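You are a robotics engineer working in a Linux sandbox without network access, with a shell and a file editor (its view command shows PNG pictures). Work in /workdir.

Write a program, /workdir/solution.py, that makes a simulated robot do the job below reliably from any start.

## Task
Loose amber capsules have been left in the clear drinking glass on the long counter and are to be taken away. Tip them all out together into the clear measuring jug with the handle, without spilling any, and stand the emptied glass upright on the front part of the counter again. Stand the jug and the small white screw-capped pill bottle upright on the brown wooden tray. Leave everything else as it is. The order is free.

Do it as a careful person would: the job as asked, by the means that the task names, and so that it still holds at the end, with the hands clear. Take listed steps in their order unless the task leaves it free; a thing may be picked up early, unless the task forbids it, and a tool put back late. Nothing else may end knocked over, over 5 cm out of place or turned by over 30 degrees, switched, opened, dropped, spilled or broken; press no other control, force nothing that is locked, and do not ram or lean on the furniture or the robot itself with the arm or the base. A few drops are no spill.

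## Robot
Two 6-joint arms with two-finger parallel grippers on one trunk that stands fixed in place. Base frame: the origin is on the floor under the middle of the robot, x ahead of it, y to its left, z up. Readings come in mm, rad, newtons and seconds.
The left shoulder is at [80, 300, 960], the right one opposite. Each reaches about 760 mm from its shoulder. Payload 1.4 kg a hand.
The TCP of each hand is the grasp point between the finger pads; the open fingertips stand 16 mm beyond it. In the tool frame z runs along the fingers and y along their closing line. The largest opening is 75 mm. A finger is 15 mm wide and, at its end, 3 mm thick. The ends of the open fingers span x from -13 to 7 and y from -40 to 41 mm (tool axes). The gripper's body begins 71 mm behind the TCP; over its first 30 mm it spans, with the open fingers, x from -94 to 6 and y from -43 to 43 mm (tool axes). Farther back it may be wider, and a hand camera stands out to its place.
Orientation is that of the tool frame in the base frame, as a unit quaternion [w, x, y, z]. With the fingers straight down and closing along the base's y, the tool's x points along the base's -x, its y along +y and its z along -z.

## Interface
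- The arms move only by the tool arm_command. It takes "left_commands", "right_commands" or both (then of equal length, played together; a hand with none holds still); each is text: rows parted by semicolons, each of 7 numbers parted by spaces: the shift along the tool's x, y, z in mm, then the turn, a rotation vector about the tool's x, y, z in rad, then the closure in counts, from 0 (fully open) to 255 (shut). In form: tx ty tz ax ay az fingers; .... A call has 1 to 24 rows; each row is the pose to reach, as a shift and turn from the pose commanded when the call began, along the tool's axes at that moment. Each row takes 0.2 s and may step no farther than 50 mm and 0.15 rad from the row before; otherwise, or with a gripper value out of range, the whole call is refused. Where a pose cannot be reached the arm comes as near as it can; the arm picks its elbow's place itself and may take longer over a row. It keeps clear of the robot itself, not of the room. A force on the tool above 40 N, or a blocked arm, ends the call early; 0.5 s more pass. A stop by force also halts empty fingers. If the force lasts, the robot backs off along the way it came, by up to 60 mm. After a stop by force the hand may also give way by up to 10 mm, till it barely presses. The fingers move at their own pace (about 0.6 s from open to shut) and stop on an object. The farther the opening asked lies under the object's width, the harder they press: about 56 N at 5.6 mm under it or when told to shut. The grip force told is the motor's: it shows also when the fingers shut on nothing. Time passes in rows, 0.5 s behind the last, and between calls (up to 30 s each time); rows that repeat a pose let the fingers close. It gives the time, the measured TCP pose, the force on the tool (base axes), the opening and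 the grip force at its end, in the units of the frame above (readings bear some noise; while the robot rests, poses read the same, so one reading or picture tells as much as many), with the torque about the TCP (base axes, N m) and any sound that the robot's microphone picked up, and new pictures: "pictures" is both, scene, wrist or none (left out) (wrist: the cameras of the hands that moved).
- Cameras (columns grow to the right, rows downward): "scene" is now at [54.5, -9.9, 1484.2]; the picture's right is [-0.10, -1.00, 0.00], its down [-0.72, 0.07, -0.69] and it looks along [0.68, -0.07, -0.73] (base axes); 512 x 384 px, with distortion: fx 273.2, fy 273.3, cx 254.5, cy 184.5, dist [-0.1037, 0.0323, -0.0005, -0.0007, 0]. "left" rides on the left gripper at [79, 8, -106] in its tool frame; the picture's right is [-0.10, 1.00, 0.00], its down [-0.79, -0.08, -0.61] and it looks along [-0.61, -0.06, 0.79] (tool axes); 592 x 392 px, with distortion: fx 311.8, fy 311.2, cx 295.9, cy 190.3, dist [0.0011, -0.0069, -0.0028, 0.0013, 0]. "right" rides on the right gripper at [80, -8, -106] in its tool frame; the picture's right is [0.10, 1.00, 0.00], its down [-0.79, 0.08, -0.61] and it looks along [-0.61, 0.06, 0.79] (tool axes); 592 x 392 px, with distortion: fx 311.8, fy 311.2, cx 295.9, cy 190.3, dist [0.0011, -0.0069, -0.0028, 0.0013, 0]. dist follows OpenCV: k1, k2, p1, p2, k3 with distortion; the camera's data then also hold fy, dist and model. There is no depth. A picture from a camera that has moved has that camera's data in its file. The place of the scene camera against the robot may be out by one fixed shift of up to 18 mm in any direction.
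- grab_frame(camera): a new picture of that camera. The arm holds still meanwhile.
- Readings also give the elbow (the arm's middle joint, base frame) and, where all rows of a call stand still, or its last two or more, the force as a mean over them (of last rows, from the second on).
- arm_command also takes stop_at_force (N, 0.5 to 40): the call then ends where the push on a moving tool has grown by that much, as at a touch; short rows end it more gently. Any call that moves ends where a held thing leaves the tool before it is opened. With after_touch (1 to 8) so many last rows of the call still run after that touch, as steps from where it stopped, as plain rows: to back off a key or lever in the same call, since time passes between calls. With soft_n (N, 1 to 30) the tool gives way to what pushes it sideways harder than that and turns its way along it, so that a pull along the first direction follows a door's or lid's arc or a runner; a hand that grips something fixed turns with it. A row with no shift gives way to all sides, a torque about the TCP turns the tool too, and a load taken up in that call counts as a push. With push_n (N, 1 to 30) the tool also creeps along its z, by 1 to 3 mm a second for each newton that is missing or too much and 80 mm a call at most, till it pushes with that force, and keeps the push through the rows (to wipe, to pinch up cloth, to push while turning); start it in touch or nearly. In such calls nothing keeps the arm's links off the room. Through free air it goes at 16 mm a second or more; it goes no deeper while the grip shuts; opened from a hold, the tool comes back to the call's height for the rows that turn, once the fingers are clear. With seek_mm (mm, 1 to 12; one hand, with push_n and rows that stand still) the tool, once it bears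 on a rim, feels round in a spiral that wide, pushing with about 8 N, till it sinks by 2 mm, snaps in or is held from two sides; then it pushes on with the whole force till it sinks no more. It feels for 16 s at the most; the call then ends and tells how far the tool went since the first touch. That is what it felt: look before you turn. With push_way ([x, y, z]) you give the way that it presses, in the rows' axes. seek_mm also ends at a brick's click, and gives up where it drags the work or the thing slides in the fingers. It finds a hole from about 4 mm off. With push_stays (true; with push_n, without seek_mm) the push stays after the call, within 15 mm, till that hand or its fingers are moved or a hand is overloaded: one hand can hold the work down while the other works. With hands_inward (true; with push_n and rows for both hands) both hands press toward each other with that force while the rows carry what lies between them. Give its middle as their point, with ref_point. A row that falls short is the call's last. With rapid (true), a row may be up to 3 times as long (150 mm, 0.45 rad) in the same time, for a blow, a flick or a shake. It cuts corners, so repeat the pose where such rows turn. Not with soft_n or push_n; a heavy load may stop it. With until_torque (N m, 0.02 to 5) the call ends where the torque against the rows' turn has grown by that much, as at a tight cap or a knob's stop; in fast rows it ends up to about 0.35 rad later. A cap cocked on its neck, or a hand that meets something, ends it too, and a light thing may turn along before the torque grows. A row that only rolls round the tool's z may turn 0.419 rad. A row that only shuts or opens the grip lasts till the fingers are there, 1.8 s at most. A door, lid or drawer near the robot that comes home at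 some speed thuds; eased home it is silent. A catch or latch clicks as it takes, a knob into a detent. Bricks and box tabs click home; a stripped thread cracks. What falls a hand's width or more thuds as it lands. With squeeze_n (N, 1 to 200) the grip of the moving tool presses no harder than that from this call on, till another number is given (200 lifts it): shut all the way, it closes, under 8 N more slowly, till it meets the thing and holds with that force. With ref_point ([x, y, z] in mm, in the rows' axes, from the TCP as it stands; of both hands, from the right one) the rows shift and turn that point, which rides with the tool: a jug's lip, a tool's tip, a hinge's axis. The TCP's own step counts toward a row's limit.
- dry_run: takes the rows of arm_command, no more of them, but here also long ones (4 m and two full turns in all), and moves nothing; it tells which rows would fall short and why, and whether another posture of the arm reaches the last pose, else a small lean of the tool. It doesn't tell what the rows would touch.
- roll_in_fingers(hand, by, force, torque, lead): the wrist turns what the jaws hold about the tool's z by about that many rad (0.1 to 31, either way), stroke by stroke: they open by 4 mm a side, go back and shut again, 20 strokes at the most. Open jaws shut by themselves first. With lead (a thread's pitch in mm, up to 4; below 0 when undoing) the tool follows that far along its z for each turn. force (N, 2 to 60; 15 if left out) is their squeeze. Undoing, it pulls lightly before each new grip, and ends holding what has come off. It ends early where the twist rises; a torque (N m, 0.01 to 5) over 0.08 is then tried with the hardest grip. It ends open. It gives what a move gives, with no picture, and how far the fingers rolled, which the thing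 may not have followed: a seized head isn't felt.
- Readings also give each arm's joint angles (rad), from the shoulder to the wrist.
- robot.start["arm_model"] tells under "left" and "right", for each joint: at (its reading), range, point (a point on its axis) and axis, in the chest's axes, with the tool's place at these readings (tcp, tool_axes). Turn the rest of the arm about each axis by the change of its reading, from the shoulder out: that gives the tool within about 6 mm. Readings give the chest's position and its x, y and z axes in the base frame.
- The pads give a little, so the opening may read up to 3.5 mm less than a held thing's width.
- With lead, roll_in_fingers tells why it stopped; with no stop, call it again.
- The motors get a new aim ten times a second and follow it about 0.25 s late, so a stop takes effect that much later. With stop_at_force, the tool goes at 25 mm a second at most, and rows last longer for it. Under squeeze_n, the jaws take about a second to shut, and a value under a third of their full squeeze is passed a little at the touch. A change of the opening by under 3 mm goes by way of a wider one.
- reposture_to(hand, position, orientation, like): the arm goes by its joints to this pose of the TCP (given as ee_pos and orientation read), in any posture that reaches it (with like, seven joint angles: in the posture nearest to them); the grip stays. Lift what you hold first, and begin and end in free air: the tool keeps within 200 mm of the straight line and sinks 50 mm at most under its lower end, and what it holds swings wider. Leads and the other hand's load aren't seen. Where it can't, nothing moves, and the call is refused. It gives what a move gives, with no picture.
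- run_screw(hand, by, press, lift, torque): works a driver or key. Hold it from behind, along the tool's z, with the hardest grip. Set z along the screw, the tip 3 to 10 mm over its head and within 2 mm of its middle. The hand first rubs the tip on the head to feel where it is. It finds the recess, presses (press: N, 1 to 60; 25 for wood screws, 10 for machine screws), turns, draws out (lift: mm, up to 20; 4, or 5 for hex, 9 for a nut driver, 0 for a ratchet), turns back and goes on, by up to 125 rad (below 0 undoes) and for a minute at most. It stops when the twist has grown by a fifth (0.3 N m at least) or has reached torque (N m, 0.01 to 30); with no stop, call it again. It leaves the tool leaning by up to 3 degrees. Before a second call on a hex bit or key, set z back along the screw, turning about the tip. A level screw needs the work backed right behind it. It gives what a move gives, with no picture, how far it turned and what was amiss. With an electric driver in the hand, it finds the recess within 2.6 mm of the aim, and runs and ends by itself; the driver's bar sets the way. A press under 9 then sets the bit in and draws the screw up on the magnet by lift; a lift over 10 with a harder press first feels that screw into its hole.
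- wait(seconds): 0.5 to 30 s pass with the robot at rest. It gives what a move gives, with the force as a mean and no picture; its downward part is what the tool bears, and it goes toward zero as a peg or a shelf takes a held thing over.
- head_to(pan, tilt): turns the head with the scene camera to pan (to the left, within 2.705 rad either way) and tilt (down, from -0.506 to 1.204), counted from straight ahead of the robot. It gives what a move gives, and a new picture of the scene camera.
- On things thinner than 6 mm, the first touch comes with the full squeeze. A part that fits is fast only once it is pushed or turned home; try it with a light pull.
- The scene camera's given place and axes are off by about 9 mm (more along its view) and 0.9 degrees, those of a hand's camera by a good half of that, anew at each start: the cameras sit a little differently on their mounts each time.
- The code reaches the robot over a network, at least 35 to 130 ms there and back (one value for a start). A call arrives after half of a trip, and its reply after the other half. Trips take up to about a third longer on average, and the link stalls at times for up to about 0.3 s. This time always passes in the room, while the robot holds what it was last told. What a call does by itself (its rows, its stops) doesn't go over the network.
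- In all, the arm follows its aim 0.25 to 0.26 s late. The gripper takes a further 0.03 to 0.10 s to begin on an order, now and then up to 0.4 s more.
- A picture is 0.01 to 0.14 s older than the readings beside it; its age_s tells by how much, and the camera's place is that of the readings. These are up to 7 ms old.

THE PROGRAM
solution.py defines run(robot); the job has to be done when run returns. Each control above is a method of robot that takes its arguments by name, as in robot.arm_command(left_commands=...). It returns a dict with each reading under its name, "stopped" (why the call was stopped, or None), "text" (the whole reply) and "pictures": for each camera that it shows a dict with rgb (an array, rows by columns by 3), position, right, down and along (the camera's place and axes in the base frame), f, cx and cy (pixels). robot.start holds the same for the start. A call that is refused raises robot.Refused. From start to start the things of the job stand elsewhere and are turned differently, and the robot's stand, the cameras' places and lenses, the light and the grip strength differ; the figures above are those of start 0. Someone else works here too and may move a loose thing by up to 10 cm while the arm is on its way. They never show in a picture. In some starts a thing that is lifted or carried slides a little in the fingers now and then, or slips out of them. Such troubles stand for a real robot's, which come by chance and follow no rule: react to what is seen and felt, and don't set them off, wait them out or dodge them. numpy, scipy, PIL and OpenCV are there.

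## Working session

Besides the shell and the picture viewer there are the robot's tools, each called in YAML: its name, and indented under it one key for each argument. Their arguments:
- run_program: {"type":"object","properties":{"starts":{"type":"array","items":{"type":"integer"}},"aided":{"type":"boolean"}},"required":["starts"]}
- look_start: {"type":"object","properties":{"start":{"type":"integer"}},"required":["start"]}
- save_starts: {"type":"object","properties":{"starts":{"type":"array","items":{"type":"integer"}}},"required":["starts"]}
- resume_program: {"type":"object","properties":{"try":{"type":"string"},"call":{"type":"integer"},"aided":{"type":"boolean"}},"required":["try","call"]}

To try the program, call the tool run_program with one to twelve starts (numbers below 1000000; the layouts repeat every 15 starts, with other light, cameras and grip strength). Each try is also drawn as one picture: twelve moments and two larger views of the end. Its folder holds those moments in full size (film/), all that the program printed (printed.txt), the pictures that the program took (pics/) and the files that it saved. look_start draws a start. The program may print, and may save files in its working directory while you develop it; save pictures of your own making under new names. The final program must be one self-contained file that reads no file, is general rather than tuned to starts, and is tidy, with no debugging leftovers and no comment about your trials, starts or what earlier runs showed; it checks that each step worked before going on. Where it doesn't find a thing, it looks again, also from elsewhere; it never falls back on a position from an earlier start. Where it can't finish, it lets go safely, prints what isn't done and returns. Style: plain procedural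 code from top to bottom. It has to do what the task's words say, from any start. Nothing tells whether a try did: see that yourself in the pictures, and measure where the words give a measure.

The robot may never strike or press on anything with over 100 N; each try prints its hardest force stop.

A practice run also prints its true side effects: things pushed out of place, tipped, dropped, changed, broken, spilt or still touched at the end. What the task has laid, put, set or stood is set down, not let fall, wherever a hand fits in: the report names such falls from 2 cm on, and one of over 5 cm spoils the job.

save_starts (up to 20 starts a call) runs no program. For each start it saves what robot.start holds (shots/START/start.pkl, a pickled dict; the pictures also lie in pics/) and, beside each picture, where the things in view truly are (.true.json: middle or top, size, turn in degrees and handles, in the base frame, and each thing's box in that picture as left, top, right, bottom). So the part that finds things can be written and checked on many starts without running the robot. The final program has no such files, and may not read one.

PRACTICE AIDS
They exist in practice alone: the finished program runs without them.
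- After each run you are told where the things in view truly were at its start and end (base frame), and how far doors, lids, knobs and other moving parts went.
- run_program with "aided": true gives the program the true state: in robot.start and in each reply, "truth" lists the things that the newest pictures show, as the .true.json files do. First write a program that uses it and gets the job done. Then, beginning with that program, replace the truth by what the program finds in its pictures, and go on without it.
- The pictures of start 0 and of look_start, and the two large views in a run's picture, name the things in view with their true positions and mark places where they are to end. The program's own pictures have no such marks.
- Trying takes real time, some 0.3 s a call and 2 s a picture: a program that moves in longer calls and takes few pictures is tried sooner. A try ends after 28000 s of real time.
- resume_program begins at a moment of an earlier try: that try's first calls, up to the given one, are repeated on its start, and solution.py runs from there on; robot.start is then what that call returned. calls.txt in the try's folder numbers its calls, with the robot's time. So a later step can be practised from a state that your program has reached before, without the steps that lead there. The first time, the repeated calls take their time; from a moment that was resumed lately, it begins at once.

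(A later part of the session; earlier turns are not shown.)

```bash
cd /workdir/dev; cat p3.py
```

```text
# ---------------------------------------------------------------- keeping clear

CLUTTER = ((250, 65), (400, 450))  # from so far behind the counter's front edge on, things stand so high
ARMS_APART = 35.0
PARK = np.array([25, -30, 0, 80, 0, 0]) * DEG


def things(state):
    return [state.glass, state.jug, state.bottle]


def corner_gap(a, b):
    """Distance from a body that ends at a = 0 one way and at b = 0 the other."""
    return np.hypot(np.maximum(a, 0), np.maximum(b, 0)) + np.minimum(np.maximum(a, b), 0)


def in_frame(pose, points):
    return (points - pose[:3]) @ pose_axes(pose)


def room_gap(state, points, radii, grasped=None, floor=True):
    """The least distance of balls from the counter and all that stands on it.

    The fingers, whose balls come first, may touch the body of the grasped thing."""
    depth, _, height = np.moveaxis(in_frame(state.counter, points), -1, 0)
    gaps = [2 * (height - radii)] if floor else []
    in_tray = (TRAY_HALF - np.abs(in_frame(state.tray.pose, points)[..., :2])).min(-1)
    gaps.append(corner_gap(np.abs(in_tray - TRAY_WALL / 2) - TRAY_WALL / 2, height - TRAY_HEIGHT) - radii)
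    # There is no clutter where the tray or the grasped thing is.
    free = in_frame(state.counter, grasped.pose[:3])[0] + 40 if grasped else 0
    gaps += [np.maximum(corner_gap(max(back, free) - depth, height - tall), in_tray) - radii for back, tall in CLUTTER]
    for thing in things(state):
        if thing.hand is None:
            local = in_frame(thing.pose, points)
            for out, radius, tall in thing.posts:
                beyond = np.maximum(local[..., 2] - tall, -local[..., 2])
                gaps.append(corner_gap(length(local[..., :2] - [out, 0]) - radius, beyond) - radii)
                if grasped and thing.name == grasped.name and out == 0:
                    gaps[-1][..., :2 * len(FINGER_BALLS)] = np.inf
    return np.min(gaps, (0, -1))


def arm_gap(hand, q, other_q):
    """The least distance between the two arms, for rows of joint angles of each."""
    centres, radii = arm_balls(hand, q, 75)
    others = arm_balls(OTHER[hand], other_q, 75)[0].reshape(-1, 3)
    apart = cdist(centres.reshape(-1, 3), others) - np.tile(radii, len(other_q))
    return (apart.min(1).reshape(len(q), -1) - radii).min(1)


def held_by(state, hand):
    return next((thing for thing in things(state) if thing.hand == hand), None)


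def load_gap(state, hand, q, thing, hold):
    p, R = forward(hand, q)[:2]
    return room_gap(state, p[:, None] + (hold.foot + thing.hull @ hold.axes.T) @ np.swapaxes(R, 1, 2), 0.0)


def clearance(state, hand, q):
    """The least distances of an arm, with what it holds, from the room and from the other arm."""
    gap = room_gap(state, *arm_balls(hand, q, state.reply[hand + "_opening"]))
    thing = held_by(state, hand)
    if thing:
        gap = np.minimum(gap, load_gap(state, hand, q, thing, thing.hold))
    return np.c_[gap, arm_gap(hand, q, state.goal[OTHER[hand]][None]) - ARMS_APART]


def swing(a, b):
    """Joint angles that change evenly from a to b."""
    return np.linspace(a, b, 2 + int(np.abs(b - a).max() / 0.04))


def straight(hand, a, b):
    """Joint angles that take the tool from a to b in a straight line, turning evenly."""
    (p, p_end), (R, R_end) = forward(hand, np.array([a, b]))[:2]
    twist = Rotation.from_matrix(R_end @ R.T).as_rotvec()
    share = np.linspace(0, 1, 2 + int(length(p_end - p) / 12 + length(twist) / 0.06))[:, None]
    return inverse(hand, p + share * (p_end - p), spin(share * twist) @ R)


def shifted(hand, q, shift):
    p, R = forward(hand, q)[:2]
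    return inverse(hand, p + shift, R)


def travelled(hand, path):
    """The way along a path, with turns counted by how far they move the gripper's ends."""
    p, R = forward(hand, path)[:2]
    steps = np.maximum(length(np.diff(p, axis=0)), 340 * length(np.diff(R, axis=0).reshape(-1, 9)) / np.sqrt(2))
    return np.r_[0, np.cumsum(np.maximum(steps, 270 * np.abs(np.diff(path, axis=0)).max(1)))]


def ways_out(state, hand, end):
    """Up to a dozen clear, straight ways from a posture: up and towards the shoulder if they can be, else at random."""
    least = np.minimum(4, clearance(state, hand, end[None]) - 2)
    shifts = [(-back, 0, up) for up in (0, 50, 110, 180) for back in (0, 70, 150)]
    shifts += list(state.chance.uniform([-150, -130, 0], [30, 130, 180], (40, 3)))
    ways = [end[None]]
    for q in shifted(hand, end, np.array(shifts[1:]) @ turn(2, end[0]).T):
        if len(ways) < 12 and slack(state, hand, q) > 0.02:
            way = straight(hand, end, q)
            if (clearance(state, hand, way) > least).all():
                ways.append(way)
    return ways


def route(state, hand, goal):
    """A short path to the goal that keeps clear. A held vessel stays level, and over the counter if it can."""
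    start, thing = state.goal[hand], held_by(state, hand)
    if clearance(state, hand, goal[None]).min() < 0:
        return None
    choices = []
    for out, back in product(ways_out(state, hand, start), ways_out(state, hand, goal)):
        middles = [(0, straight(hand, out[-1], back[-1]))] if thing else []
        if thing is None or thing is state.bottle:
            middles.append((300, swing(out[-1], back[-1])))
        for cost, middle in middles:
            path = np.vstack([out, middle, back[::-1]])
            if slack(state, hand, path).min() > min(0.02, slack(state, hand, start) - 0.01):
                inside = in_frame(state.counter, forward(hand, path)[0])[:, 0].min() if thing else np.inf
                choices.append((cost + travelled(hand, path)[-1] + 4 * max(0, 70 - inside), path))
    best, best_margin = None, -12
    for cost, path in sorted(choices, key=lambda choice: choice[0]):
        way, gap = travelled(hand, path)[:, None], clearance(state, hand, path)
        wanted = np.minimum(28, np.minimum(gap[0] + 0.25 * way, gap[-1] + 0.25 * (way[-1] - way)) - 3)
        margin = (gap - wanted).min()
        if margin > best_margin and (gap > np.minimum(4, np.minimum(gap[0], gap[-1]) - 2)).all():
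            best, best_margin = path, margin
        if best_margin >= 0:
            break
    return best


# ---------------------------------------------------------------- moving

FRICTION = np.array([0.2, 0.19, 0.3, 0.12, 0.26, 0.3]) * DEG
FRICTION_PER_NM = np.array([0, 0.05, 0, 0.25, 0.73, 0]) * DEG
SOFTNESS = np.array([0.78, 0.78, 0.78, 5.7, 5.7, 5.7]) * DEG  # how far the motors give under 1 N m of load


def motor_aims(state, hand, rows):
    """Aims that bring the joints to these angles in spite of their offsets, their friction and the load."""
    thing, aims = held_by(state, hand), []
    for q in rows:
        state.way[hand] = np.clip(state.way[hand] + (q - state.goal[hand]) / (0.15 * DEG), -1, 1)
        state.goal[hand] = q
        load = np.zeros(6)
        if thing and thing.lifted:
            p, R = forward(hand, q)[:2]
            centre = p + R @ (thing.hold.foot + 0.42 * thing.posts[0][2] * thing.hold.axes[:, 2])
            load = weight_torques(hand, q, np.tile(centre, (6, 1)), [0] * 5 + [thing.weight])
        friction = FRICTION + FRICTION_PER_NM * np.abs(own_torques(hand, q) + load)
        aims.append(q - state.errors[hand][:6] - bend(hand, q) - SOFTNESS * load + friction * state.way[hand])
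    return np.array(aims)


def take_aim(robot, state, hand, aim):
    p, R = forward(hand, aim)[:2]
    state.reply = robot.reposture_to(hand=hand, position=p.tolist(),
                                     orientation=np.roll(Rotation.from_matrix(R).as_quat(), 1).tolist())
    state.aim[hand] = aim


def doubt_places(state):
    state.views = []
    for thing in things(state) + [state.tray]:
        thing.sure = False


def command(robot, state, aims):
    """One call with rows of motor angles for one hand or both."""
    aims, texts = {hand: np.clip(rows, JOINT_LOW + 0.01, JOINT_HIGH - 0.01) for hand, rows in aims.items()}, {}
    for hand, rows in aims.items():
        p0, R0 = forward(hand, state.aim[hand])[:2]
        p, R = forward(hand, rows)[:2]
        steps = np.c_[(p - p0) @ R0, Rotation.from_matrix(R0.T @ R).as_rotvec()]
        texts[hand + "_commands"] = ";".join(" ".join(f"{v:.4f}" for v in step) + f" {state.closure[hand]}"
                                             for step in steps)
    try:
        reply = robot.arm_command(**texts)
    except robot.Refused:
        state.goal.update({hand: true_joints(state, hand) for hand in aims})
        raise
    state.reply = {**reply, **{hand + "_way": state.way[hand] for hand in SIDE}}
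    state.aim.update({hand: rows[-1] for hand, rows in aims.items()})
    if reply["stopped"] or "out of reach" in reply["text"]:
        note("STOP", reply["text"])
        doubt_places(state)
        for hand in aims:
            state.aim[hand], state.goal[hand] = read_joints(reply, hand), true_joints(state, hand)
            state.way[hand] = np.zeros(6)
        for hand in aims if "commanded pose is now the measured one" not in reply["text"] else ():
            take_aim(robot, state, hand, state.aim[hand])
        raise Trouble(reply["stopped"] or "a move fell short")


def has_slid(state, thing):
    return abs(state.reply[thing.hand + "_opening"] - thing.width) > 3


def follow(robot, state, paths, speed=200.0, carried=None):
    """Move one hand or both along their paths, starting and stopping gently and minding a carried thing."""
    ways = {hand: travelled(hand, path) + 1e-6 * np.arange(len(path)) for hand, path in paths.items()}
    rows = max(way[-1] for way in ways.values()) / (0.2 * speed)
    calls = 1 + int(rows / (6 if carried else 19))
    pace = np.ones(3 + int(rows / calls))
    pace[[0, -1]] = 0.4
    for k in range(calls):
        share = (k + np.cumsum(np.r_[pace, 0]) / pace.sum()) / calls
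        points = {hand: np.column_stack([np.interp(share * ways[hand][-1], ways[hand], q) for q in path.T])
                  for hand, path in paths.items()}
        command(robot, state, {hand: motor_aims(state, hand, points[hand]) for hand in paths})
        if carried and has_slid(state, carried):
            raise Trouble(f"the {carried.name} has slid in the fingers")


def settle(robot, state, hand, within=(2.5, 2.5, 2.5)):
    """Nudge the joints until the tool lies this near its goal, along the tool's axes."""
    goal = target = state.goal[hand]
    p, R, points, axes = forward(hand, goal)
    slopes, trim = np.cross(axes, p - points).T, np.zeros(6)
    for _ in range(7):
        q = true_joints(state, hand)
        if (np.abs(slopes @ (goal - q) @ R) < within).all() and np.abs(goal - q).max() < 1.2 * DEG:
            return
        trim = np.clip(trim + 0.4 * (target - q), -1.2 * DEG, 1.2 * DEG)
        # The wrist makes up for what is too small a step for the arm's sticky joints.
        target = np.where(np.r_[np.abs(goal - q)[:3] < 0.3 * DEG, [False] * 3], q, goal)
        target[3:5] += np.linalg.solve(slopes[:, 3:5].T @ slopes[:, 3:5] + 40 ** 2 * np.eye(2),
                                       slopes[:, 3:5].T @ slopes @ (goal - target))
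        state.way[hand] = np.where(np.abs(target - q) > 0.1 * DEG, np.sign(target - q), 0.3 * state.way[hand])
        command(robot, state, {hand: motor_aims(state, hand, [goal, goal]) + target - goal + trim})
    if length(slopes @ (goal - true_joints(state, hand))) > 8:
        doubt_places(state)
        raise Trouble(f"the {hand} hand doesn't get to its place")


def slide(robot, state, hand, goal, speed=50.0):
    path = straight(hand, state.goal[hand], goal) if slack(state, hand, goal) > 0 else goal[None]
    if slack(state, hand, path).min() <= 0:
        raise Trouble(f"the {hand} hand can't reach that far")
    follow(robot, state, {hand: path}, speed)


def park(robot, state, hand):
    goal = PARK * MIRROR[hand]
    if np.abs(goal - state.goal[hand]).max() > 0.01:
        path = route(state, hand, goal)
        if path is None:
            raise Trouble(f"the {hand} arm has no clear way back")
        follow(robot, state, {hand: path})


def travel(robot, state, hand, goal):
    """Go to the goal by a clear way, parking the other arm if that helps."""
    path = route(state, hand, goal)
    if path is None and not held_by(state, OTHER[hand]):
        park(robot, state, OTHER[hand])
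        path = route(state, hand, goal)
    if path is None:
        raise Trouble(f"the {hand} arm has no clear way")
    follow(robot, state, {hand: path}, 110.0 if held_by(state, hand) else 200.0, held_by(state, hand))


def set_fingers(robot, state, hand, opening):
    state.closure[hand] = int(255 * (1 - opening / 75))
    state.way[hand] = 0.3 * state.way[hand]
    command(robot, state, {hand: motor_aims(state, hand, [state.goal[hand]] * 5)})
```

```bash
cd /workdir/dev; sed -n 1,420p p4.py
```

```text
# ---------------------------------------------------------------- the things, and looking for them

COUNTER_HEIGHT = 860.0
SEARCH_AREA = [340, -520], [740, 600]
SURVEY = np.array([[20, -15, 0, 80, -15, 15], [25, 20, -30, 80, -40, 100], [-5, -25, -15, 70, 20, 100],
                   [-36, 0, 5, 55, 52, 85], [-30, 0, -10, 80, 15, -30], [-6, 25, -20, 45, -55, -90],
                   [15, 10, -18, 72, -35, -47], [-52, 4, -14, 80, 58, 88]]) * DEG
SURVEY_STOPS = [(k, k) for k in range(6)] + [(6, 6), (7, 6), (6, 7)]


def new_hold(merit, pitch, tcp, lean=0.0, roll=0.0):
    """A way to hold a thing: its foot and axes in the tool's axes. The TCP is given as ahead, left and up."""
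    R = turn(0, lean * DEG) @ facing(0.0, pitch * DEG, roll * DEG)
    return SimpleNamespace(merit=merit, foot=-np.array(tcp, float) @ R, axes=R.T)


GLASS_HOLDS = [new_hold(0, 31, [-1, 0, 44]), new_hold(-0.3, 36, [-2, 0, 44]), new_hold(-0.8, 43, [-5, 0, 44])]
JUG_HOLDS = [new_hold(merit, pitch, [4, 56 * side, 123], -3.7 * side) for side in (1, -1)
             for merit, pitch in ((-0.6, 28), (-0.2, 37), (0, 46), (0, 56))]
BOTTLE_HOLDS = [new_hold(merit, pitch, [1, 0, 45]) for merit, pitch in ((-0.5, 31), (-0.2, 38), (0, 46), (-0.2, 56))]
LYING_HOLDS = [new_hold(merit, pitch, [-2, 0, height], roll=roll) for roll in (0, 180)
               for merit, height, pitches in ((0, 44, (-45, -30, -15, 0, 22, 32, 42, 52)), (-1.5, 90, (12, 25, 40)))
               for pitch in pitches]


def new_thing(name, shape, side, least, extra_posts=(), **more):
    """A round thing. Least is the agreement from which it counts as seen.

    Posts are upright cylinders (how far out, radius, height) that cover it."""
    heights = np.linspace(0, side[0][-1], 4)
    hull = [ring(z, r, 14)[:, :3] for z, r in zip(heights, np.interp(heights, *side))]
    hull += [[[out + np.sign(out) * r, 0, z] for z in (50, 100, tall)] for out, r, tall in extra_posts]
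    return SimpleNamespace(name=name, shape=shape, least=least, hull=np.vstack(hull), pose=None, hand=None, sure=False,
                           posts=[(0, max(side[1]), side[0][-1]), *extra_posts], misses=0, tries=0, liked=None,
                           lifted=False, width=0.0, **more)


def new_state(start):
    """All that is known of the robot and the room.

    For each arm, goal is where its joints should be, aim what its motors were told, and way how they last turned."""
    state = SimpleNamespace(reply=start, views=[], poured=False, all_in_jug=False, pours=0, caution=1.0, troubles=0,
                            chance=np.random.default_rng(0), counter=np.array([400, 0, COUNTER_HEIGHT, 0, 0, 0]))
    state.mounts = {hand: nominal_mount(start, hand) for hand in SIDE}
    state.errors = {hand: np.zeros(12) for hand in SIDE}
    state.widest = {hand: start[hand + "_opening"] for hand in SIDE}
    state.aim, state.goal = ({hand: read_joints(start, hand) for hand in SIDE} for _ in range(2))
    state.way = {hand: np.zeros(6) for hand in SIDE}
    state.closure = {hand: 0 for hand in SIDE}
    state.glass = new_thing("glass", FULL_GLASS, GLASS_SIDE, 0.13, weight=2.6, holds=GLASS_HOLDS,
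                            opening=75, widths=(56, 74.5), standoff=[-80, 0, 12])
    state.bottle = new_thing("bottle", BOTTLE, BOTTLE_SIDE, 0.15, weight=1.5, holds=BOTTLE_HOLDS,
                             opening=75, widths=(32, 56), standoff=[-65, 0, 30])
    state.jug = new_thing("jug", JUG, JUG_SIDE, 0.12, [(72, 14, 146), (HANDLE_OUT, 13, 146), (-58, 14, 145)],
                          weight=1.8, holds=JUG_HOLDS, opening=48, widths=(0.6, 12), standoff=[-40, 0, 70])
    state.tray = SimpleNamespace(name="tray", shape=TRAY, least=0.35, hull=TRAY.lines[::4, :3], pose=None, hand=None,
                                 sure=False, misses=0)
    return state


def standing(state):
    return [thing for thing in (state.tray, state.jug, state.bottle, state.glass) if thing.hand is None]


def pose_points(pose, points):
    return pose[:3] + points @ pose_axes(pose).T


def snap(robot, state, hand):
    return new_view(hand, robot.grab_frame(camera=hand)["pictures"][hand], state.reply)


def photograph(robot, state, hands):
    return [prepare(state, snap(robot, state, hand)) for hand in hands]


def survey(robot, state):
    """Look over the counter from high above with both hands, and calibrate the arms from it."""
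    follow(robot, state, {hand: straight(hand, q, shifted(hand, q, 100 * UP)) for hand, q in state.goal.items()})
    for hand in SIDE:
        state.goal[hand] = np.array([0, -15, 5, 80, 0, 0]) * DEG
        take_aim(robot, state, hand, state.goal[hand])
    views = []
    for stops, change in ((SURVEY_STOPS, 0), (SURVEY_STOPS[::-1], np.array([5, -4, -4, -3, -4, -10]) * DEG)):
        for stop in stops:
            goals = {hand: (SURVEY[k] + change) * MIRROR[hand] for hand, k in zip(SIDE, stop)}
            paths = {hand: swing(state.goal[hand], q) for hand, q in goals.items()
                     if np.abs(q - state.goal[hand]).max() > 0.01}
            follow(robot, state, paths)
            for hand in paths:
                earlier = [read_joints(view.reply, hand) for view in views if view.hand == hand]
                if all(np.abs(q - goals[hand]).max() > 0.04 for q in earlier):
                    views.append(snap(robot, state, hand))
        if calibrate(state, views):
            break
    else:
        raise Trouble("the arms can't be calibrated from the pictures")
    for hand in SIDE:
        state.goal[hand] = state.goal[hand] + state.errors[hand][:6] + bend(hand, state.goal[hand])
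    views = [prepare(state, view) for view in views]
    state.lookouts = {view.hand: lookouts(state, view) for view in views[:2]}
    pose = search(TRAY, views, *SEARCH_AREA, COUNTER_HEIGHT)[0]
    state.tray.pose = refine(TRAY, views, pose, resting_steps(TRAY, 3, 4))[0]
    state.counter = search(COUNTER_EDGE, views, [260, 0], [560, 0], state.tray.pose[2])[0]
    state.counter[1:3] = 0, state.tray.pose[2]
    for thing in (state.jug, state.bottle, state.glass):
        thing.pose = search(thing.shape, views, *SEARCH_AREA, state.counter[2])[0]
    state.views = views


def lookouts(state, view):
    """A stock of postures to look from, with the camera's place and axes in each."""
    q = np.random.default_rng(0).uniform([-70, -35, -45, -10, -65, -105], [40, 50, 40, 82, 65, 105], (60000, 6))
    q = q * DEG * MIRROR[view.hand]
    p, R = forward(view.hand, q)[:2]
    place, axes = mount(state, view.hand)
    keep = (p[:, 2] > COUNTER_HEIGHT + 130) & (p[:, 0] > 230) & (p[:, 2] < COUNTER_HEIGHT + 430)
    clear = cv2.erode(view.edges[0][..., 2], np.ones((21, 21)))
    return SimpleNamespace(q=q[keep], place=(p + R @ place)[keep], axes=(R @ axes)[keep], clear=clear, view=view)


def go_and_watch(robot, state, hand, points, others=None, earlier=(), across=np.zeros(3)):
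    """Bring a free hand to where it sees the points well, from another side than the earlier views.

    Others are the postures that the other arm will take meanwhile, the one for the picture first.
    Across is a direction that should lie square to the view."""
    stock, middle = state.lookouts[hand], points.mean(0)
    others = state.goal[OTHER[hand]][None] if others is None else others
    points = points[::1 + len(points) // 16]
    local = (points - stock.place[:, None]) @ stock.axes
    away = stock.place - middle
    merit = 4 * (sample(stock.clear, pixels(stock.view, local)) * (local[..., 2] > 0)).mean(1)
    merit += np.minimum(unit(away)[:, 2], 0.75) * 3.5 - np.abs(length(away) - 310) / 170
    merit -= 0.15 * np.abs(stock.q - state.goal[hand]).max(1) + 4 * (unit(away) @ across) ** 2
    merit += unit(local.mean(1))[:, 2] + state.chance.normal(0, 0.08 * state.troubles, len(merit))
    for view in earlier:
        merit -= 2 * np.maximum(0, 0.6 - length(unit(away) - unit(view.place - middle)))
    best = np.argsort(-merit)[:500]
    best = best[room_gap(state, *arm_balls(hand, stock.q[best], 75)) > 40]
    if not len(best):
        return False
    best = best[arm_gap(hand, stock.q[best], np.vstack([others, state.goal[OTHER[hand]]])) > ARMS_APART + 30]
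    centres, radii = arm_balls(OTHER[hand], others[0], 75)
    rays, to_balls = points - stock.place[best, None], centres - stock.place[best, None]
    along = np.clip(unit(rays) @ np.swapaxes(to_balls, 1, 2), 0, length(rays)[..., None])
    hidden = ((to_balls ** 2).sum(-1)[:, None] - along ** 2 < radii ** 2).any(-1).mean(-1)
    for k in best[np.argsort(4 * hidden - merit[best])[:4]]:
        path = route(state, hand, stock.q[k])
        if path is not None:
            follow(robot, state, {hand: path})
            return True
    return False


def find_handle(state, views):
    """Turn the jug's pose to where its handle is, if the pictures leave no doubt about it."""
    yaw = np.arange(0, 360, 3) * DEG
    poses = np.c_[state.jug.pose[:3] + HANDLE_OUT * turn(2, yaw)[..., 0], 0 * yaw, 0 * yaw, yaw]
    scores = agreement(HANDLE, views, poses, 2.0)[0]
    best = scores.argmax()
    sure = scores[best] > scores[np.cos(yaw - yaw[best]) < 0.9].max() + 0.04
    if sure:
        state.jug.pose[5] = yaw[best]
    note("handle", yaw[best] / DEG, scores[best], scores[np.cos(yaw - yaw[best]) < 0.9].max())
    return sure


def floor_under(state, point):
    on_tray = (np.abs(in_frame(state.tray.pose, point)[:2]) < TRAY_HALF).all()
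    return state.counter[2] + TRAY_FLOOR * on_tray


def is_possible(state, thing, point):
    """Whether a thing could stand there: on the counter, and not in another thing."""
    others = [other for other in things(state) if other.sure and other.hand is None and other.name != thing.name]
    apart = thing is state.tray or all(length(point[:2] - other.pose[:2]) > 50 for other in others)
    return apart and in_frame(state.counter, point)[0] > 5


def is_upright(pose):
    return pose_axes(pose)[2, 2] > 0.9


def update(state, thing, views, around=None, reach=125):
    """Find a thing again, where it was or nearby. Returns how many pictures' worth show it."""
    height = state.counter[2] if thing is state.tray else floor_under(state, thing.pose[:3])
    shape = thing.shape if is_upright(thing.pose) else LYING_BOTTLE
    start = np.r_[thing.pose[:2], height + shape.lying, thing.pose[3:]]
    fits = [refine(shape, views, start, resting_steps(shape, across, 1.5)) for across in (2.5, 7)]
    pose, score, seen = fits[int(fits[1][1] > 1.08 * fits[0][1])]
    if seen < 0.4 and around is None:
        return 0
    if score < 1.6 * thing.least or not thing.sure:
        around = thing.pose if around is None else around
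        for shape in [thing.shape] + [LYING_BOTTLE] * (thing is state.bottle):
            other = search(shape, views, around[:2] - reach, around[:2] + reach, height)
            note("     other", other[0][:3] - pose[:3], other[1], other[2])
            if is_possible(state, thing, other[0][:3]) and other[1] > max(1.2 * score + 0.02, thing.least):
                pose, score, seen = other
    note("  ", thing.name, pose[:3] - thing.pose[:3], score, seen)
    found = score >= 0.7 * thing.least
    if not found and seen < 0.8:
        return 0
    if not found or length(pose[:3] - thing.pose[:3]) > 14:
        thing.sure = False
    if found:
        thing.pose = pose if thing is state.tray else np.r_[pose[:5], thing.pose[5]]
    return seen * found


def notice(state, views, *needed):
    """See in new pictures whether things have moved. The needed ones must be where they were, and are measured anew."""
    state.views = views
    for thing in standing(state):
        before = thing.pose
        if thing.misses < 2 and not update(state, thing, views) and thing in needed:
            thing.sure = False
        if thing.sure and thing not in needed:
            thing.pose = before
    for thing in needed:
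        if not thing.sure:
            raise Trouble(f"the {thing.name} isn't seen where it was")


def look_for(robot, state, thing):
    """Make sure where a thing stands, with more pictures from other sides until it is clear."""
    free, last_known = [hand for hand in SIDE if not held_by(state, hand)], thing.pose
    for attempt in range(8):
        aimed_at = thing.pose
        seen = update(state, thing, state.views, last_known, 125 if attempt < 4 else 300) if state.views else 0
        confirmed = seen > 1.3 and length(thing.pose[:2] - aimed_at[:2]) < 14
        if confirmed and (thing is not state.jug or find_handle(state, state.views) or attempt >= 4):
            note("found", thing.name, thing.pose[:3], thing.pose[5] / DEG)
            thing.sure, thing.misses = True, 0
            return
        if not seen:
            thing.pose = last_known
        points = pose_points(thing.pose, thing.hull * (1 if seen or attempt < 2 else [2, 2, 1]))
        hand = max(free, key=lambda hand: SIDE[hand] * (thing.pose[1] + 170 * (-1) ** attempt))
        if go_and_watch(robot, state, hand, points, earlier=state.views):
            state.views = state.views[-4:] + photograph(robot, state, [hand])
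    thing.pose, thing.misses = last_known, thing.misses + 1
    state.views = []
    raise Trouble(f"the {thing.name} isn't found")


def look_round(robot, state):
    """Look for all things whose places are in doubt, unless they have twice been sought in vain."""
    for thing in standing(state):
        if not thing.sure and thing.misses < 2:
            look_for(robot, state, thing)


# ---------------------------------------------------------------- picking up and setting down

HEADINGS, WIDE_HEADINGS = np.arange(-60, 61, 10) * DEG, np.arange(-130, 131, 10) * DEG
LIFT = 45.0


def bearings(hold):
    """The directions ahead, left and up of a held thing, in the tool's axes."""
    up = hold.axes[:, 2]
    ahead = unit(UP - up[2] * up)
    return np.array([ahead, np.cross(up, ahead), up])


def stance_angles(hand, thing, hold, foot, frame):
    """Joint angles with the thing held on its foot, halfway back, stood off, and lifted.

    The frame gives the thing's directions ahead, left and up."""
    R = frame @ bearings(hold)
    back = apply(frame, thing.standoff)
    shifts = np.stack([0 * back, 0.5 * back, back, 0 * back + LIFT * UP], -2)
    return inverse(hand, (foot - R @ hold.foot)[..., None, :] + shifts, R[..., None, :, :])


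def best_stance(state, hand, thing, hold, feet, frames, merits):
    """The best of these places and frames to hold a thing in, of those that are within reach and clear."""
    q = stance_angles(hand, thing, hold, feet, frames)
    room = slack(state, hand, q).min(1)
    fit = np.flatnonzero(room > 3 * DEG)
    if not len(fit):
        return None
    gap = room_gap(state, *arm_balls(hand, q[fit], thing.opening), grasped=thing).min(1)
    if getattr(state, thing.name).hand:
        gap = np.minimum(gap, 2 * load_gap(state, hand, shifted(hand, q[fit, 0], 12 * UP), thing, hold))
    if gap.max() < 5:
        return None
    merit = merits[fit] - np.maximum(0, 2 - room[fit] / (7 * DEG)) - np.maximum(0, 3 - gap / 7) - 100 * (gap < 5)
    k = fit[merit.argmax()]
    return SimpleNamespace(hand=hand, hold=hold, foot=feet[k], frame=frames[k], q=q[k], merit=merit.max())


def heading_to(hand, points):
    return np.arctan2(points[..., 1] - 300 * SIDE[hand], points[..., 0] - 60)


def heading_of(way):
    return np.arctan2(way[1], way[0])


def on_its_side(heading, roll):
    return turn(2, heading) @ turn(1, np.pi / 2) @ turn(2, roll)


def best_pick(state, hand, thing, hold):
    """The best way to take hold of a thing: from the shoulder's side if it stands, from above if it lies."""
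    if is_upright(thing.pose):
        frames = turn(2, heading_to(hand, thing.pose) + HEADINGS)
    else:
        frames = on_its_side(heading_of(pose_axes(thing.pose)[:, 2]), HEADINGS / 2)
    feet = np.tile(thing.pose[:3], (len(HEADINGS), 1))
    return best_stance(state, hand, thing, hold, feet, frames, -np.abs(HEADINGS))


def best_put(state, hand, thing, hold, spots, heading=None):
    """The best way to stand a thing on one of the spots (x, y, z, merit), if need be sideways or leaning a little."""
    scene = imagined(state, thing, hand=hand)
    for cost, offsets, leans in ((0, HEADINGS, [0]), (4, WIDE_HEADINGS, np.array([-4, 0, 4, 8]) * DEG)):
        k, offset, lean = [a.ravel() for a in np.meshgrid(np.arange(len(spots)), offsets, leans)]
        headings = heading_to(hand, spots[k]) + offset if heading is None else heading + offset / 4
        merits = spots[k, 3] - cost - np.abs(offset) - 12 * np.abs(lean)
        if plan := best_stance(scene, hand, thing, hold, spots[k, :3], turn(2, headings) @ turn(1, lean), merits):
            return plan
    return None


def best_lay(state, hand, thing, hold):
    """The best way to lay the bottle down with its cap towards the shoulder, from where it can be stood up."""
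    spots = counter_spots(state, thing, np.array([state.counter[0], 300 * SIDE[hand]]), 50)
    rolls = np.array([-20, 0, 20]) * DEG
    k, offset, roll = [a.ravel() for a in np.meshgrid(np.arange(len(spots)), WIDE_HEADINGS, rolls)]
    frames = on_its_side(heading_to(hand, spots[k]) + np.pi + offset, roll)
    feet = spots[k, :3] + LYING_BOTTLE.lying * UP - 50 * frames[..., 2]
    merits = spots[k, 3] / 3 - 15 - 5 * np.abs(offset) - np.abs(roll)
    return best_stance(imagined(state, thing, hand=hand), hand, thing, hold, feet, frames, merits)


def plan_put(state, hand, thing, hold, spots):
    plan = best_put(state, hand, thing, hold, spots)
    return best_lay(state, hand, thing, hold) if plan is None and thing is state.bottle else plan


def imagined(state, thing, **changes):
    """The state as it would be if one thing were different."""
    return SimpleNamespace(**{**vars(state), thing.name: SimpleNamespace(**{**vars(thing), **changes})})


def hold_at(thing, hand, q):
    """How a thing will sit in the hand if it is grasped in this posture."""
    p, R = forward(hand, q)[:2]
    return SimpleNamespace(foot=(thing.pose[:3] - p) @ R, axes=R.T @ pose_axes(thing.pose))


def tray_spots(state, thing):
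    room = TRAY_HALF[0] - TRAY_WALL - thing.posts[0][1] - 12
    along = np.linspace(-room, room, 11)
    return np.c_[pose_points(state.tray.pose, np.c_[along, 0 * along, 0 * along + TRAY_FLOOR]), 0 * along]


def counter_spots(state, thing, liked, free=25):
    """Spots on the front part of the counter, best near the liked one and away from the other things."""
    x, y = np.meshgrid(np.arange(75, 196, 30), np.arange(-150, 451, 40))
    spots = pose_points(state.counter, np.c_[x.ravel(), y.ravel(), 0 * x.ravel()])
    gap = room_gap(imagined(state, thing, hand="left"), spots[:, None] + 32 * UP, 0.0, floor=False)
    off_tray = (np.abs(in_frame(state.tray.pose, spots)[:, :2]) - TRAY_HALF).max(1)
    merit = -length(spots[:, :2] - liked[:2]) / 120 - np.maximum(0, 130 - gap) / 40
    spots = np.c_[spots, merit][np.minimum(gap, off_tray) > thing.posts[0][1] + free]
    return spots[np.argsort(-spots[:, 3])[:24]]


def pose_in_hand(state, thing, q=None):
    p, R = tool_pose(state, thing.hand) if q is None else forward(thing.hand, q)[:2]
    return np.r_[p + R @ thing.hold.foot, Rotation.from_matrix(R @ thing.hold.axes).as_euler("XYZ")]


def watch_with_both(robot, state, hand, points, postures, across=np.zeros(3)):
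    """Take the working hand to the first of its postures, and the other one to where it sees the points.

    Returns the hands whose pictures are of use."""
    travel(robot, state, hand, postures[0])
    if go_and_watch(robot, state, OTHER[hand], points, postures, across=across):
        return [hand, OTHER[hand]]
    park(robot, state, OTHER[hand])
    return [hand]


def check_grip(state, thing):
    width = state.reply[thing.hand + "_opening"]
    if not thing.widths[0] < width < thing.widths[1]:
        raise Trouble(f"the {thing.name} isn't in the fingers, which are {width} mm apart")


def measure_hold(state, thing, views):
    """See whether a thing has slid or swung in the fingers, and if so how it sits now."""
    check_grip(state, thing)
    p, R = tool_pose(state, thing.hand)
    pose = pose_in_hand(state, thing)
    if not is_upright(pose):
        thing.width = state.reply[thing.hand + "_opening"]
        return
    across = unit(R[:, 1] * [1, 1, 0])
    ahead = np.cross(across, UP)
    swings = [2.5 * DEG * across] + [1.5 * DEG * ahead] * (thing is state.jug)
    steps = np.array([np.r_[4 * ahead, 0, 0, 0], np.r_[4 * UP, 0, 0, 0]]
                     + [np.r_[np.cross(axis, pose[:3] - p), axis] for axis in swings])
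    as_it_was = refine(thing.shape, views, pose, 0.25 * steps, 3)[1]
    farthest = thing.posts[0][2] - in_frame(pose, p)[2] + 10 if has_slid(state, thing) else 15
    fits = [refine(thing.shape, views, pose - [0, 0, slid, 0, 0, 0], steps, 8)
            for slid in np.arange(0, max(farthest, 15), 10)]
    found, score = max(fits, key=lambda fit: fit[1] * (1 - length(fit[0][:3] - pose[:3]) / (6 * farthest)))[:2]
    thing.width = state.reply[thing.hand + "_opening"]
    note("hold", thing.name, (found[:3] - pose[:3]) @ np.array([ahead, across, UP]).T, found[3:5] / DEG, as_it_was, score)
    if score > max(0.7 * thing.least, 1.2 * as_it_was):
        thing.hold = SimpleNamespace(foot=(found[:3] - p) @ R, axes=R.T @ pose_axes(found))


def align(state, thing, view):
```

```bash
cd /workdir/dev; sed -n 421,820p p4.py
```

```text
    """Shift the other hand's view so that it shows the held thing where the holding arm has it.

    Whatever else is then measured in that view is right in relation to the held thing."""
    pose = pose_in_hand(state, thing)
    found, score = refine(thing.shape, [view], pose, np.diag([4.0, 4.0, 1.5, 0.01, 0.01, 0])[:5], 8)[:2]
    note("  align", found[:3] - pose[:3], score)
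    if score > thing.least:
        view.place = view.place + pose[:3] - found[:3]
    return view


def pick_up(robot, state, thing, plan):
    """Look at a thing once more from close by, grasp and lift it, and see how it sits in the fingers."""
    hand = plan.hand
    note("pick", thing.name, hand, plan.frame[:, 0], plan.q[0] / DEG, plan.merit)
    above = []
    if thing is not state.jug and is_upright(thing.pose):
        above = [shifted(hand, plan.q[2], plan.frame @ [-back, 0, 120]) for back in (0, 40, 80, 120)]
        above = [q for q in above if slack(state, hand, q) > 0.03 and room_gap(state, *arm_balls(hand, q, 75)) > 20][:1]
    postures = np.array(above + list(plan.q[[2, 1, 0, 3]]))
    hands = watch_with_both(robot, state, hand, pose_points(thing.pose, thing.hull), postures)
    if above:
        notice(state, photograph(robot, state, hands[-1:]), thing)
        travel(robot, state, hand, plan.q[2])
    settle(robot, state, hand)
    views = photograph(robot, state, hands)
    notice(state, views, thing)
    if thing is not state.jug:
        thing.pose = refine(thing.shape, views[:1], thing.pose, np.r_[2 * plan.frame[:, 1], 0, 0, 0][None])[0]
    twist = heading_of(pose_axes(thing.pose)[:, 2]) - heading_of(plan.frame[:, 2])
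    frame = plan.frame if is_upright(thing.pose) else turn(2, twist) @ plan.frame
    q = stance_angles(hand, thing, plan.hold, thing.pose[:3], frame)
    note("  final", thing.pose[:3], thing.pose[:3] - plan.foot)
    if slack(state, hand, q).min() <= 0 or room_gap(state, *arm_balls(hand, q, thing.opening), grasped=thing).min() < 0:
        raise Trouble(f"the way to the {thing.name} is no longer clear")
    state.views, thing.sure = [], False
    if thing.opening < 75:
        set_fingers(robot, state, hand, thing.opening)
    for goal in q[1::-1]:
        slide(robot, state, hand, goal)
        settle(robot, state, hand, (3, 1.2, 3))
        note("  miss", (tool_pose(state, hand)[0] - forward(hand, goal)[0]) @ frame)
    thing.hand, thing.lifted = hand, False
    thing.hold = thing.first_hold = hold_at(thing, hand, q[0])
    set_fingers(robot, state, hand, 0)
    thing.width = state.reply[hand + "_opening"]
    note("  width", state.reply[hand + "_opening"], state.reply[hand + "_grasp_force"])
    check_grip(state, thing)
    thing.lifted = True
    slide(robot, state, hand, q[3], 40.0)
    note("  width", state.reply[hand + "_opening"], "lift miss", (tool_pose(state, hand)[0] - forward(hand, q[3])[0]) @ frame)
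    measure_hold(state, thing, photograph(robot, state, hands))


def let_go(robot, state, thing, rise=0.0):
    """Open the fingers and draw the hand back from the thing."""
    hand = thing.hand
    pose = pose_in_hand(state, thing)
    thing.pose = np.r_[pose[:2], floor_under(state, pose[:3]), 0, 0, pose[5]]
    thing.hand, thing.sure, state.views = None, False, []
    set_fingers(robot, state, hand, thing.opening)
    back = forward(hand, state.goal[hand])[1] @ (thing.standoff @ bearings(thing.hold)) + rise * UP
    goals = [shifted(hand, state.goal[hand], share * back) for share in (1, 0.8, 0.6, 0.4, 0)]
    slide(robot, state, hand, next((q for q in goals if slack(state, hand, q) > 0.01), goals[-1]), 60.0)
    if thing.opening < 75:
        set_fingers(robot, state, hand, 75)


def lower(robot, state, thing, most):
    """Lower a thing in small steps until something bears it."""
    hand = thing.hand
    for _ in range(int(most / 7) + 1):
        slide(robot, state, hand, shifted(hand, state.goal[hand], -7 * UP), 20.0)
        check_grip(state, thing)
        lag = tool_pose(state, hand)[0] - forward(hand, state.goal[hand])[0]
        note("    lag", lag, pose_in_hand(state, thing)[2] - state.counter[2], state.reply[hand + "_wrist_force"])
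        if lag[2] > 8:
            thing.lifted, state.way[hand] = False, np.zeros(6)
            state.goal[hand] = shifted(hand, state.goal[hand], (lag[2] - 1) * UP)
            command(robot, state, {hand: motor_aims(state, hand, [state.goal[hand]] * 2)})
            return
    raise Trouble(f"the {thing.name} finds nothing to stand on")


def hover(robot, state, thing, plan):
    """Bring a thing over its spot, by what both hands see of the thing and the spot. Returns the new plan."""
    hand, onto_tray = thing.hand, plan.foot[2] > state.counter[2] + TRAY_FLOOR / 2
    rim = pose_points(state.tray.pose, TRAY.lines[::2, :3])
    below = rim[length(rim - plan.foot) < 150] if onto_tray else plan.foot + thing.hull[:14] * 1.6
    points = np.vstack([below, pose_points(pose_in_hand(state, thing, plan.q[3]), thing.hull[::3])])
    across = pose_axes(state.tray.pose)[:, 1] * (onto_tray and thing is state.jug)
    hands = watch_with_both(robot, state, hand, points, plan.q[[3, 0, 1, 2]], across)
    for _ in range(3):
        settle(robot, state, hand, (4, 4, 4))
        views = photograph(robot, state, hands)
        measure_hold(state, thing, views)
        views[1:] = [align(state, thing, view) for view in views[1:]]
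        notice(state, views, *[state.tray] * int(onto_tray and len(hands) == 2))
        spots = spots_for(state, thing)
        spots = spots[length(spots[:, :3] - plan.foot) < 18]
        plan = best_put(state, hand, thing, thing.hold, spots, heading_of(plan.frame[:, 0]))
        if plan is None:
            raise Trouble(f"the spot for the {thing.name} is no longer free")
        off = pose_in_hand(state, thing)[:3] - plan.foot
        note("  hover", off)
        slide(robot, state, hand, plan.q[3])
        if abs(off @ across) < 4.5:
            break
    return plan


def set_down(robot, state, thing):
    """Carry a held thing to the best spot for it, lower it until it is borne, and let it go."""
    hand = thing.hand
    plan = plan_put(state, hand, thing, thing.hold, spots_for(state, thing))
    if plan is None:
        raise Trouble(f"there is no room within reach for the {thing.name}")
    note("put", thing.name, hand, plan.foot, plan.frame[:, 0], plan.q[0] / DEG, plan.merit)
    if plan.frame[2, 2] > 0.9:
        plan = hover(robot, state, thing, plan)
    else:
        travel(robot, state, hand, plan.q[3])
    slide(robot, state, hand, shifted(hand, plan.q[0], 33 * UP), 30.0)
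    settle(robot, state, hand, (2.5, 2, 2.5))
    lower(robot, state, thing, 70)
    off = pose_in_hand(state, thing)[:3] - plan.foot
    note("  down", plan.foot, off, state.reply[hand + "_wrist_force"])
    if thing is state.jug and plan.foot[2] > state.counter[2] + TRAY_FLOOR / 2 and off[2] > 12:
        thing.lifted = True
        slide(robot, state, hand, plan.q[3], 30.0)
        state.tray.sure, state.views = False, []
        raise Trouble("the jug came down on the tray's rim")
    let_go(robot, state, thing)


# ---------------------------------------------------------------- pouring

TILTS = np.array([0, 20, 40, 55, 70, 82, 94, 106, 118, 128]) * DEG


def pour_postures(state, hand, hold, tilt, caution):
    """Postures with the glass tilted that far and its lip as low over the jug as it can be, and their costs."""
    flowing = tilt > 75 * DEG
    # The capsules must leave over the side of the glass that is turned away from the gripper.
    sides = np.linspace(-1, 1, 19) * (57 - 4 * caution if flowing else 110)
    towards, side = [a.ravel() * DEG for a in np.meshgrid(np.arange(0, 360, 5), sides)]
    R = turn(2, towards) @ turn(1, tilt) @ turn(2, -side) @ bearings(hold)
    lip = hold.foot + turn(2, side) @ [GLASS_SIDE[1][-1], 0, GLASS_SIDE[0][-1]] @ bearings(hold)
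    short = np.interp(tilt, [60 * DEG, 90 * DEG, 125 * DEG], [28, 20, 10])
    p = state.jug.pose[:3] + JUG_SIDE[0][-1] * UP - short * turn(2, towards)[..., 0] - apply(R, lip)
    scene = imagined(state, state.glass, hand=hand)
    waiting, postures, costs = np.arange(len(p)), [], []
    for height in (16, 23, 31, 40, 52) if flowing else 100 * np.cos(tilt) + np.array([20, 38, 60]):
        q = inverse(hand, p[waiting] + height * UP, R[waiting])
        room = slack(state, hand, q) - (2 + 2 * caution) * DEG
        waiting, q, room = waiting[room > 0], q[room > 0], room[room > 0]
        if len(q):
            gap = np.minimum(room_gap(scene, *arm_balls(hand, q, 72)), load_gap(scene, hand, q, state.glass, hold))
            clear = gap > np.interp(tilt, [40 * DEG, 82 * DEG], [28, 10]) + caution
            postures += list(q[clear])
            costs += list(height / 150 * flowing + np.maximum(0, 0.3 - room[clear] / (25 * DEG)))
            waiting = waiting[~clear]
    return np.array(postures).reshape(-1, 6), np.array(costs)


def plan_pour(state, hand, hold, caution=0.0):
    """One posture for each tilt, chosen so that the arm moves smoothly through them."""
    paths = total = None
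    for tilt in TILTS[::-1]:
        q, cost = pour_postures(state, hand, hold, tilt, caution)
        if not len(q):
            return None, np.inf
        if paths is None:
            paths, total = q[:, None], cost
            continue
        steps = cdist(paths[:, 0] * [2, 2, 2, 1, 1, 1], q * [2, 2, 2, 1, 1, 1])
        totals = total[:, None] + 2 * steps ** 2 + 100 * (steps > 0.75)
        paths, total = np.concatenate([q[:, None], paths[totals.argmin(0)]], 1), totals.min(0) + cost
    total += 0.3 * length(q[:, 4:])
    return (paths[total.argmin()], total.min()) if total.min() < 100 else (None, np.inf)


def amber_spots(pose, views, height, radius):
    """How amber some spots on a vessel's floor look in each picture, with the hidden ones masked."""
    points = pose_points(pose, np.vstack([ring(height, radius * k / 3, max(1, 6 * k))[:, :3] for k in range(4)]))
    found = np.array([sample(view.colours, project(view, points)[None])[0] for view in views])
    return np.ma.array(found[..., 0], mask=found[..., 3] < 0.5)


def pour(robot, state):
    """Tip the held glass out into the jug, if it sits well and the arm can do so from where the jug stands."""
    glass, jug, hand = state.glass, state.jug, state.glass.hand
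    if length(glass.hold.foot - glass.first_hold.foot) > 22:
        return
    path = plan_pour(state, hand, glass.hold)[0]
    if path is None:
        state.caution += 0.5
        return
    points = np.vstack([pose_points(jug.pose, jug.hull),
                        pose_points(pose_in_hand(state, glass, path[0]), glass.hull[::2])])
    hands = watch_with_both(robot, state, hand, points, path)
    views = photograph(robot, state, hands)
    measure_hold(state, glass, views)
    notice(state, views, jug)
    path = plan_pour(state, hand, glass.hold)[0]
    if path is None or arm_gap(hand, path, state.goal[OTHER[hand]][None]).min() < ARMS_APART:
        raise Trouble("the way for tipping the glass has changed")
    note("pour", jug.pose[:3], path[[0, 4, -1]].ravel() / DEG)
    legs = [swing(a, b) for a, b in zip(path, path[1:])]
    travel(robot, state, hand, path[0])
    follow(robot, state, {hand: np.vstack(legs[:4])}, 130.0)
    try:
        settle(robot, state, hand, (4, 4, 4))
        if has_slid(state, glass):
            raise Trouble("the glass has slid in the fingers")
        notice(state, photograph(robot, state, hands), jug)
    except Trouble:
        follow(robot, state, {hand: np.vstack([swing(state.goal[hand], path[4]), np.vstack(legs[:4])[::-1]])}, 130.0)
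        raise
    follow(robot, state, {hand: np.vstack(legs[4:])}, 60.0)
    note("  tipped", (tool_pose(state, hand)[0] - forward(hand, state.goal[hand])[0]), (true_joints(state, hand) - state.goal[hand]) / DEG)
    robot.wait(seconds=0.5)
    follow(robot, state, {hand: np.vstack(legs)[::-1]}, 170.0)
    state.pours += 1
    views = photograph(robot, state, hands)
    in_glass = amber_spots(pose_in_hand(state, glass), views, 17, 21).min(0).filled(0).sum()
    in_jug = amber_spots(jug.pose, views, 10, 36).max(0).filled(0).sum()
    note("left in glass", in_glass, in_jug)
    state.all_in_jug = in_glass < 1.5 < in_jug
    if in_glass < 1.5 or state.pours >= 3:
        state.poured, glass.shape = True, GLASS


# ---------------------------------------------------------------- the job

MOST_TRIES = 8


def is_on_tray(state, thing):
    inside = TRAY_HALF - TRAY_WALL - np.abs(in_frame(state.tray.pose, thing.pose[:3])[:2])
    return is_upright(thing.pose) and inside.min() > thing.shape.flank[0, 1] - 5


def is_in_place(state, thing):
    if thing is state.glass:
        return state.poured and 45 < in_frame(state.counter, thing.pose[:3])[0] < 235
    return is_on_tray(state, thing)


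def is_pour_ahead(state):
    return not state.poured and max(state.glass.misses, state.jug.misses) < 2 and state.glass.tries <= MOST_TRIES


def spots_for(state, thing):
    """Where a thing may go next: on the tray if its time has come, else on the counter.

    One that has given trouble again and again goes down nearby, to be picked up afresh."""
    stuck = thing.hand and state.troubles > 3
    spots = counter_spots(state, thing, pose_in_hand(state, thing) if stuck else thing.liked)
    if stuck or thing is state.glass or is_pour_ahead(state):
        return spots
    on_tray = tray_spots(state, thing) + [0, 0, 0, 15]
    if thing is state.jug and not is_on_tray(state, state.bottle):
        # The jug must leave room for the bottle, best within reach of the hand on the bottle's side.
        for spot in on_tray:
            scene = imagined(state, thing, hand=None, pose=np.r_[spot[:3], 0, 0, 0], posts=[(0, 100, 145)])
            puts = {hand: best_put(scene, hand, state.bottle, state.bottle.holds[1], tray_spots(state, state.bottle))
                    for hand in SIDE}
            merits = [put.merit - (SIDE[hand] * state.bottle.pose[1] < 0) for hand, put in puts.items() if put]
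            spot[3] += max(merits, default=-8)
    return np.vstack([on_tray, spots])


def plan_pick(state, thing):
    """The best pick-up after which the thing can be poured from or set down well. Later tries vary the choice."""
    spots, plans = spots_for(state, thing), []
    for hand in SIDE:
        for hold in thing.holds if is_upright(thing.pose) else LYING_HOLDS:
            pick = best_pick(state, hand, thing, hold)
            if pick and thing is state.glass and not state.poured:
                pick.merit += hold.merit - 0.5 * plan_pour(state, hand, hold, state.caution)[1]
                plans += [pick] * int(np.isfinite(pick.merit))
            elif pick and (put := plan_put(state, hand, thing, hold_at(thing, hand, pick.q[0]), spots)):
                pick.merit += hold.merit + put.merit
                plans.append(pick)
    variety = 0.1 * max(thing.tries - 1, 0) ** 2
    return max(plans, key=lambda plan: plan.merit + state.chance.normal(0, variety), default=None)


def make_room(state, thing):
    """Another thing that can be moved so that this one can be dealt with, and how to pick that one up."""
    middle = pose_points(state.counter, np.array([115.0, 0, 0]))
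    for other in (state.bottle, state.jug, state.glass):
        sides = sorted((420, 280, 150, 20, -100), key=lambda side: abs(side - other.pose[1]))
        for side in sides if other is not thing and not is_on_tray(state, other) else ():
            other.liked = middle + [0, side, 0]
            spots = counter_spots(state, other, other.liked)
            if len(spots) and plan_pick(imagined(state, other, pose=np.r_[spots[0, :3], other.pose[3:]]), thing):
                if plan := plan_pick(state, other):
                    return other, plan
    thing.sure = False
    raise Trouble(f"the {thing.name} can't be reached")


def take_stock_of_hand(robot, state):
    """The thing that is in a hand, if any. One that has slid is looked at, and a lost one given up."""
    thing = next((thing for thing in things(state) if thing.hand), None)
    if thing and not thing.widths[0] < state.reply[thing.hand + "_opening"] < thing.widths[1]:
        let_go(robot, state, thing, 30.0 * thing.lifted)
        return None
    if thing:
        thing.lifted = True
    if thing and has_slid(state, thing):
        watched = go_and_watch(robot, state, OTHER[thing.hand], pose_points(pose_in_hand(state, thing), thing.hull))
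        measure_hold(state, thing, photograph(robot, state, [thing.hand] + [OTHER[thing.hand]] * watched))
    return thing


def can_be_done(state, thing):
    """Whether all is in sight that it takes to bring a thing to its place."""
    partner = state.tray if thing is not state.glass else thing if state.poured else state.jug
    return thing.sure and partner.sure and thing.tries <= MOST_TRIES and not is_in_place(state, thing)


def next_step(robot, state):
    """Deal with one thing. Returns False if there is none left to deal with."""
    thing = take_stock_of_hand(robot, state)
    look_round(robot, state)
    if thing is None:
        thing = next((thing for thing in things(state) if can_be_done(state, thing)), None)
        if thing is None:
            return False
        thing.tries += 1
        between_arms = pose_points(state.counter, np.array([105.0, 0, 0]))
        thing.liked = thing.pose[:3] if thing is state.glass else between_arms
        plan = plan_pick(state, thing)
        if plan is None:
            thing, plan = make_room(state, thing)
        pick_up(robot, state, thing, plan)
    for _ in range(2):
        if thing is state.glass and not state.poured and state.jug.sure:
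            pour(robot, state)
    set_down(robot, state, thing)
    return True


def work(robot, state):
    """Deal with one thing after the other, until a fresh look at all of them shows nothing left to do."""
    fresh_look = False
    for _ in range(24):
        try:
            if next_step(robot, state):
                state.troubles, fresh_look = 0, False
            elif fresh_look:
                return
            else:
                fresh_look = True
                for thing in standing(state):
                    thing.sure = False
        except (Trouble, robot.Refused) as trouble:
            print("Trying again:", trouble)
            note("TROUBLE", trouble)
            state.troubles, fresh_look = state.troubles + 1, False


def clear_hands(robot, state):
    """Set down whatever is still held, and draw both arms back."""
    for hand in SIDE:
        try:
            if thing := held_by(state, hand):
                if thing.widths[0] < state.reply[hand + "_opening"] < thing.widths[1]:
                    lower(robot, state, thing, pose_in_hand(state, thing)[2] - state.counter[2] + 40)
                let_go(robot, state, thing)
            park(robot, state, hand)
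        except (Trouble, robot.Refused) as trouble:
            print(f"The {hand} arm isn't drawn back:", trouble)


def run(robot):
    state = new_state(robot.start)
    try:
        survey(robot, state)
    except (Trouble, robot.Refused) as trouble:
        print("Nothing is done:", trouble)
        return
    note("counter", state.counter, [state.errors[hand][:6] / DEG for hand in SIDE])
    keep(state)
    work(robot, state)
    clear_hands(robot, state)
    undone = ["the capsules aren't seen to be all in the jug"] * (not state.all_in_jug)
    undone += [f"the {thing.name} isn't seen standing in its place" for thing in things(state)
               if not (thing.sure and is_in_place(state, thing))]
    print("Not done: " + "; ".join(undone) if undone else "All done.")
```

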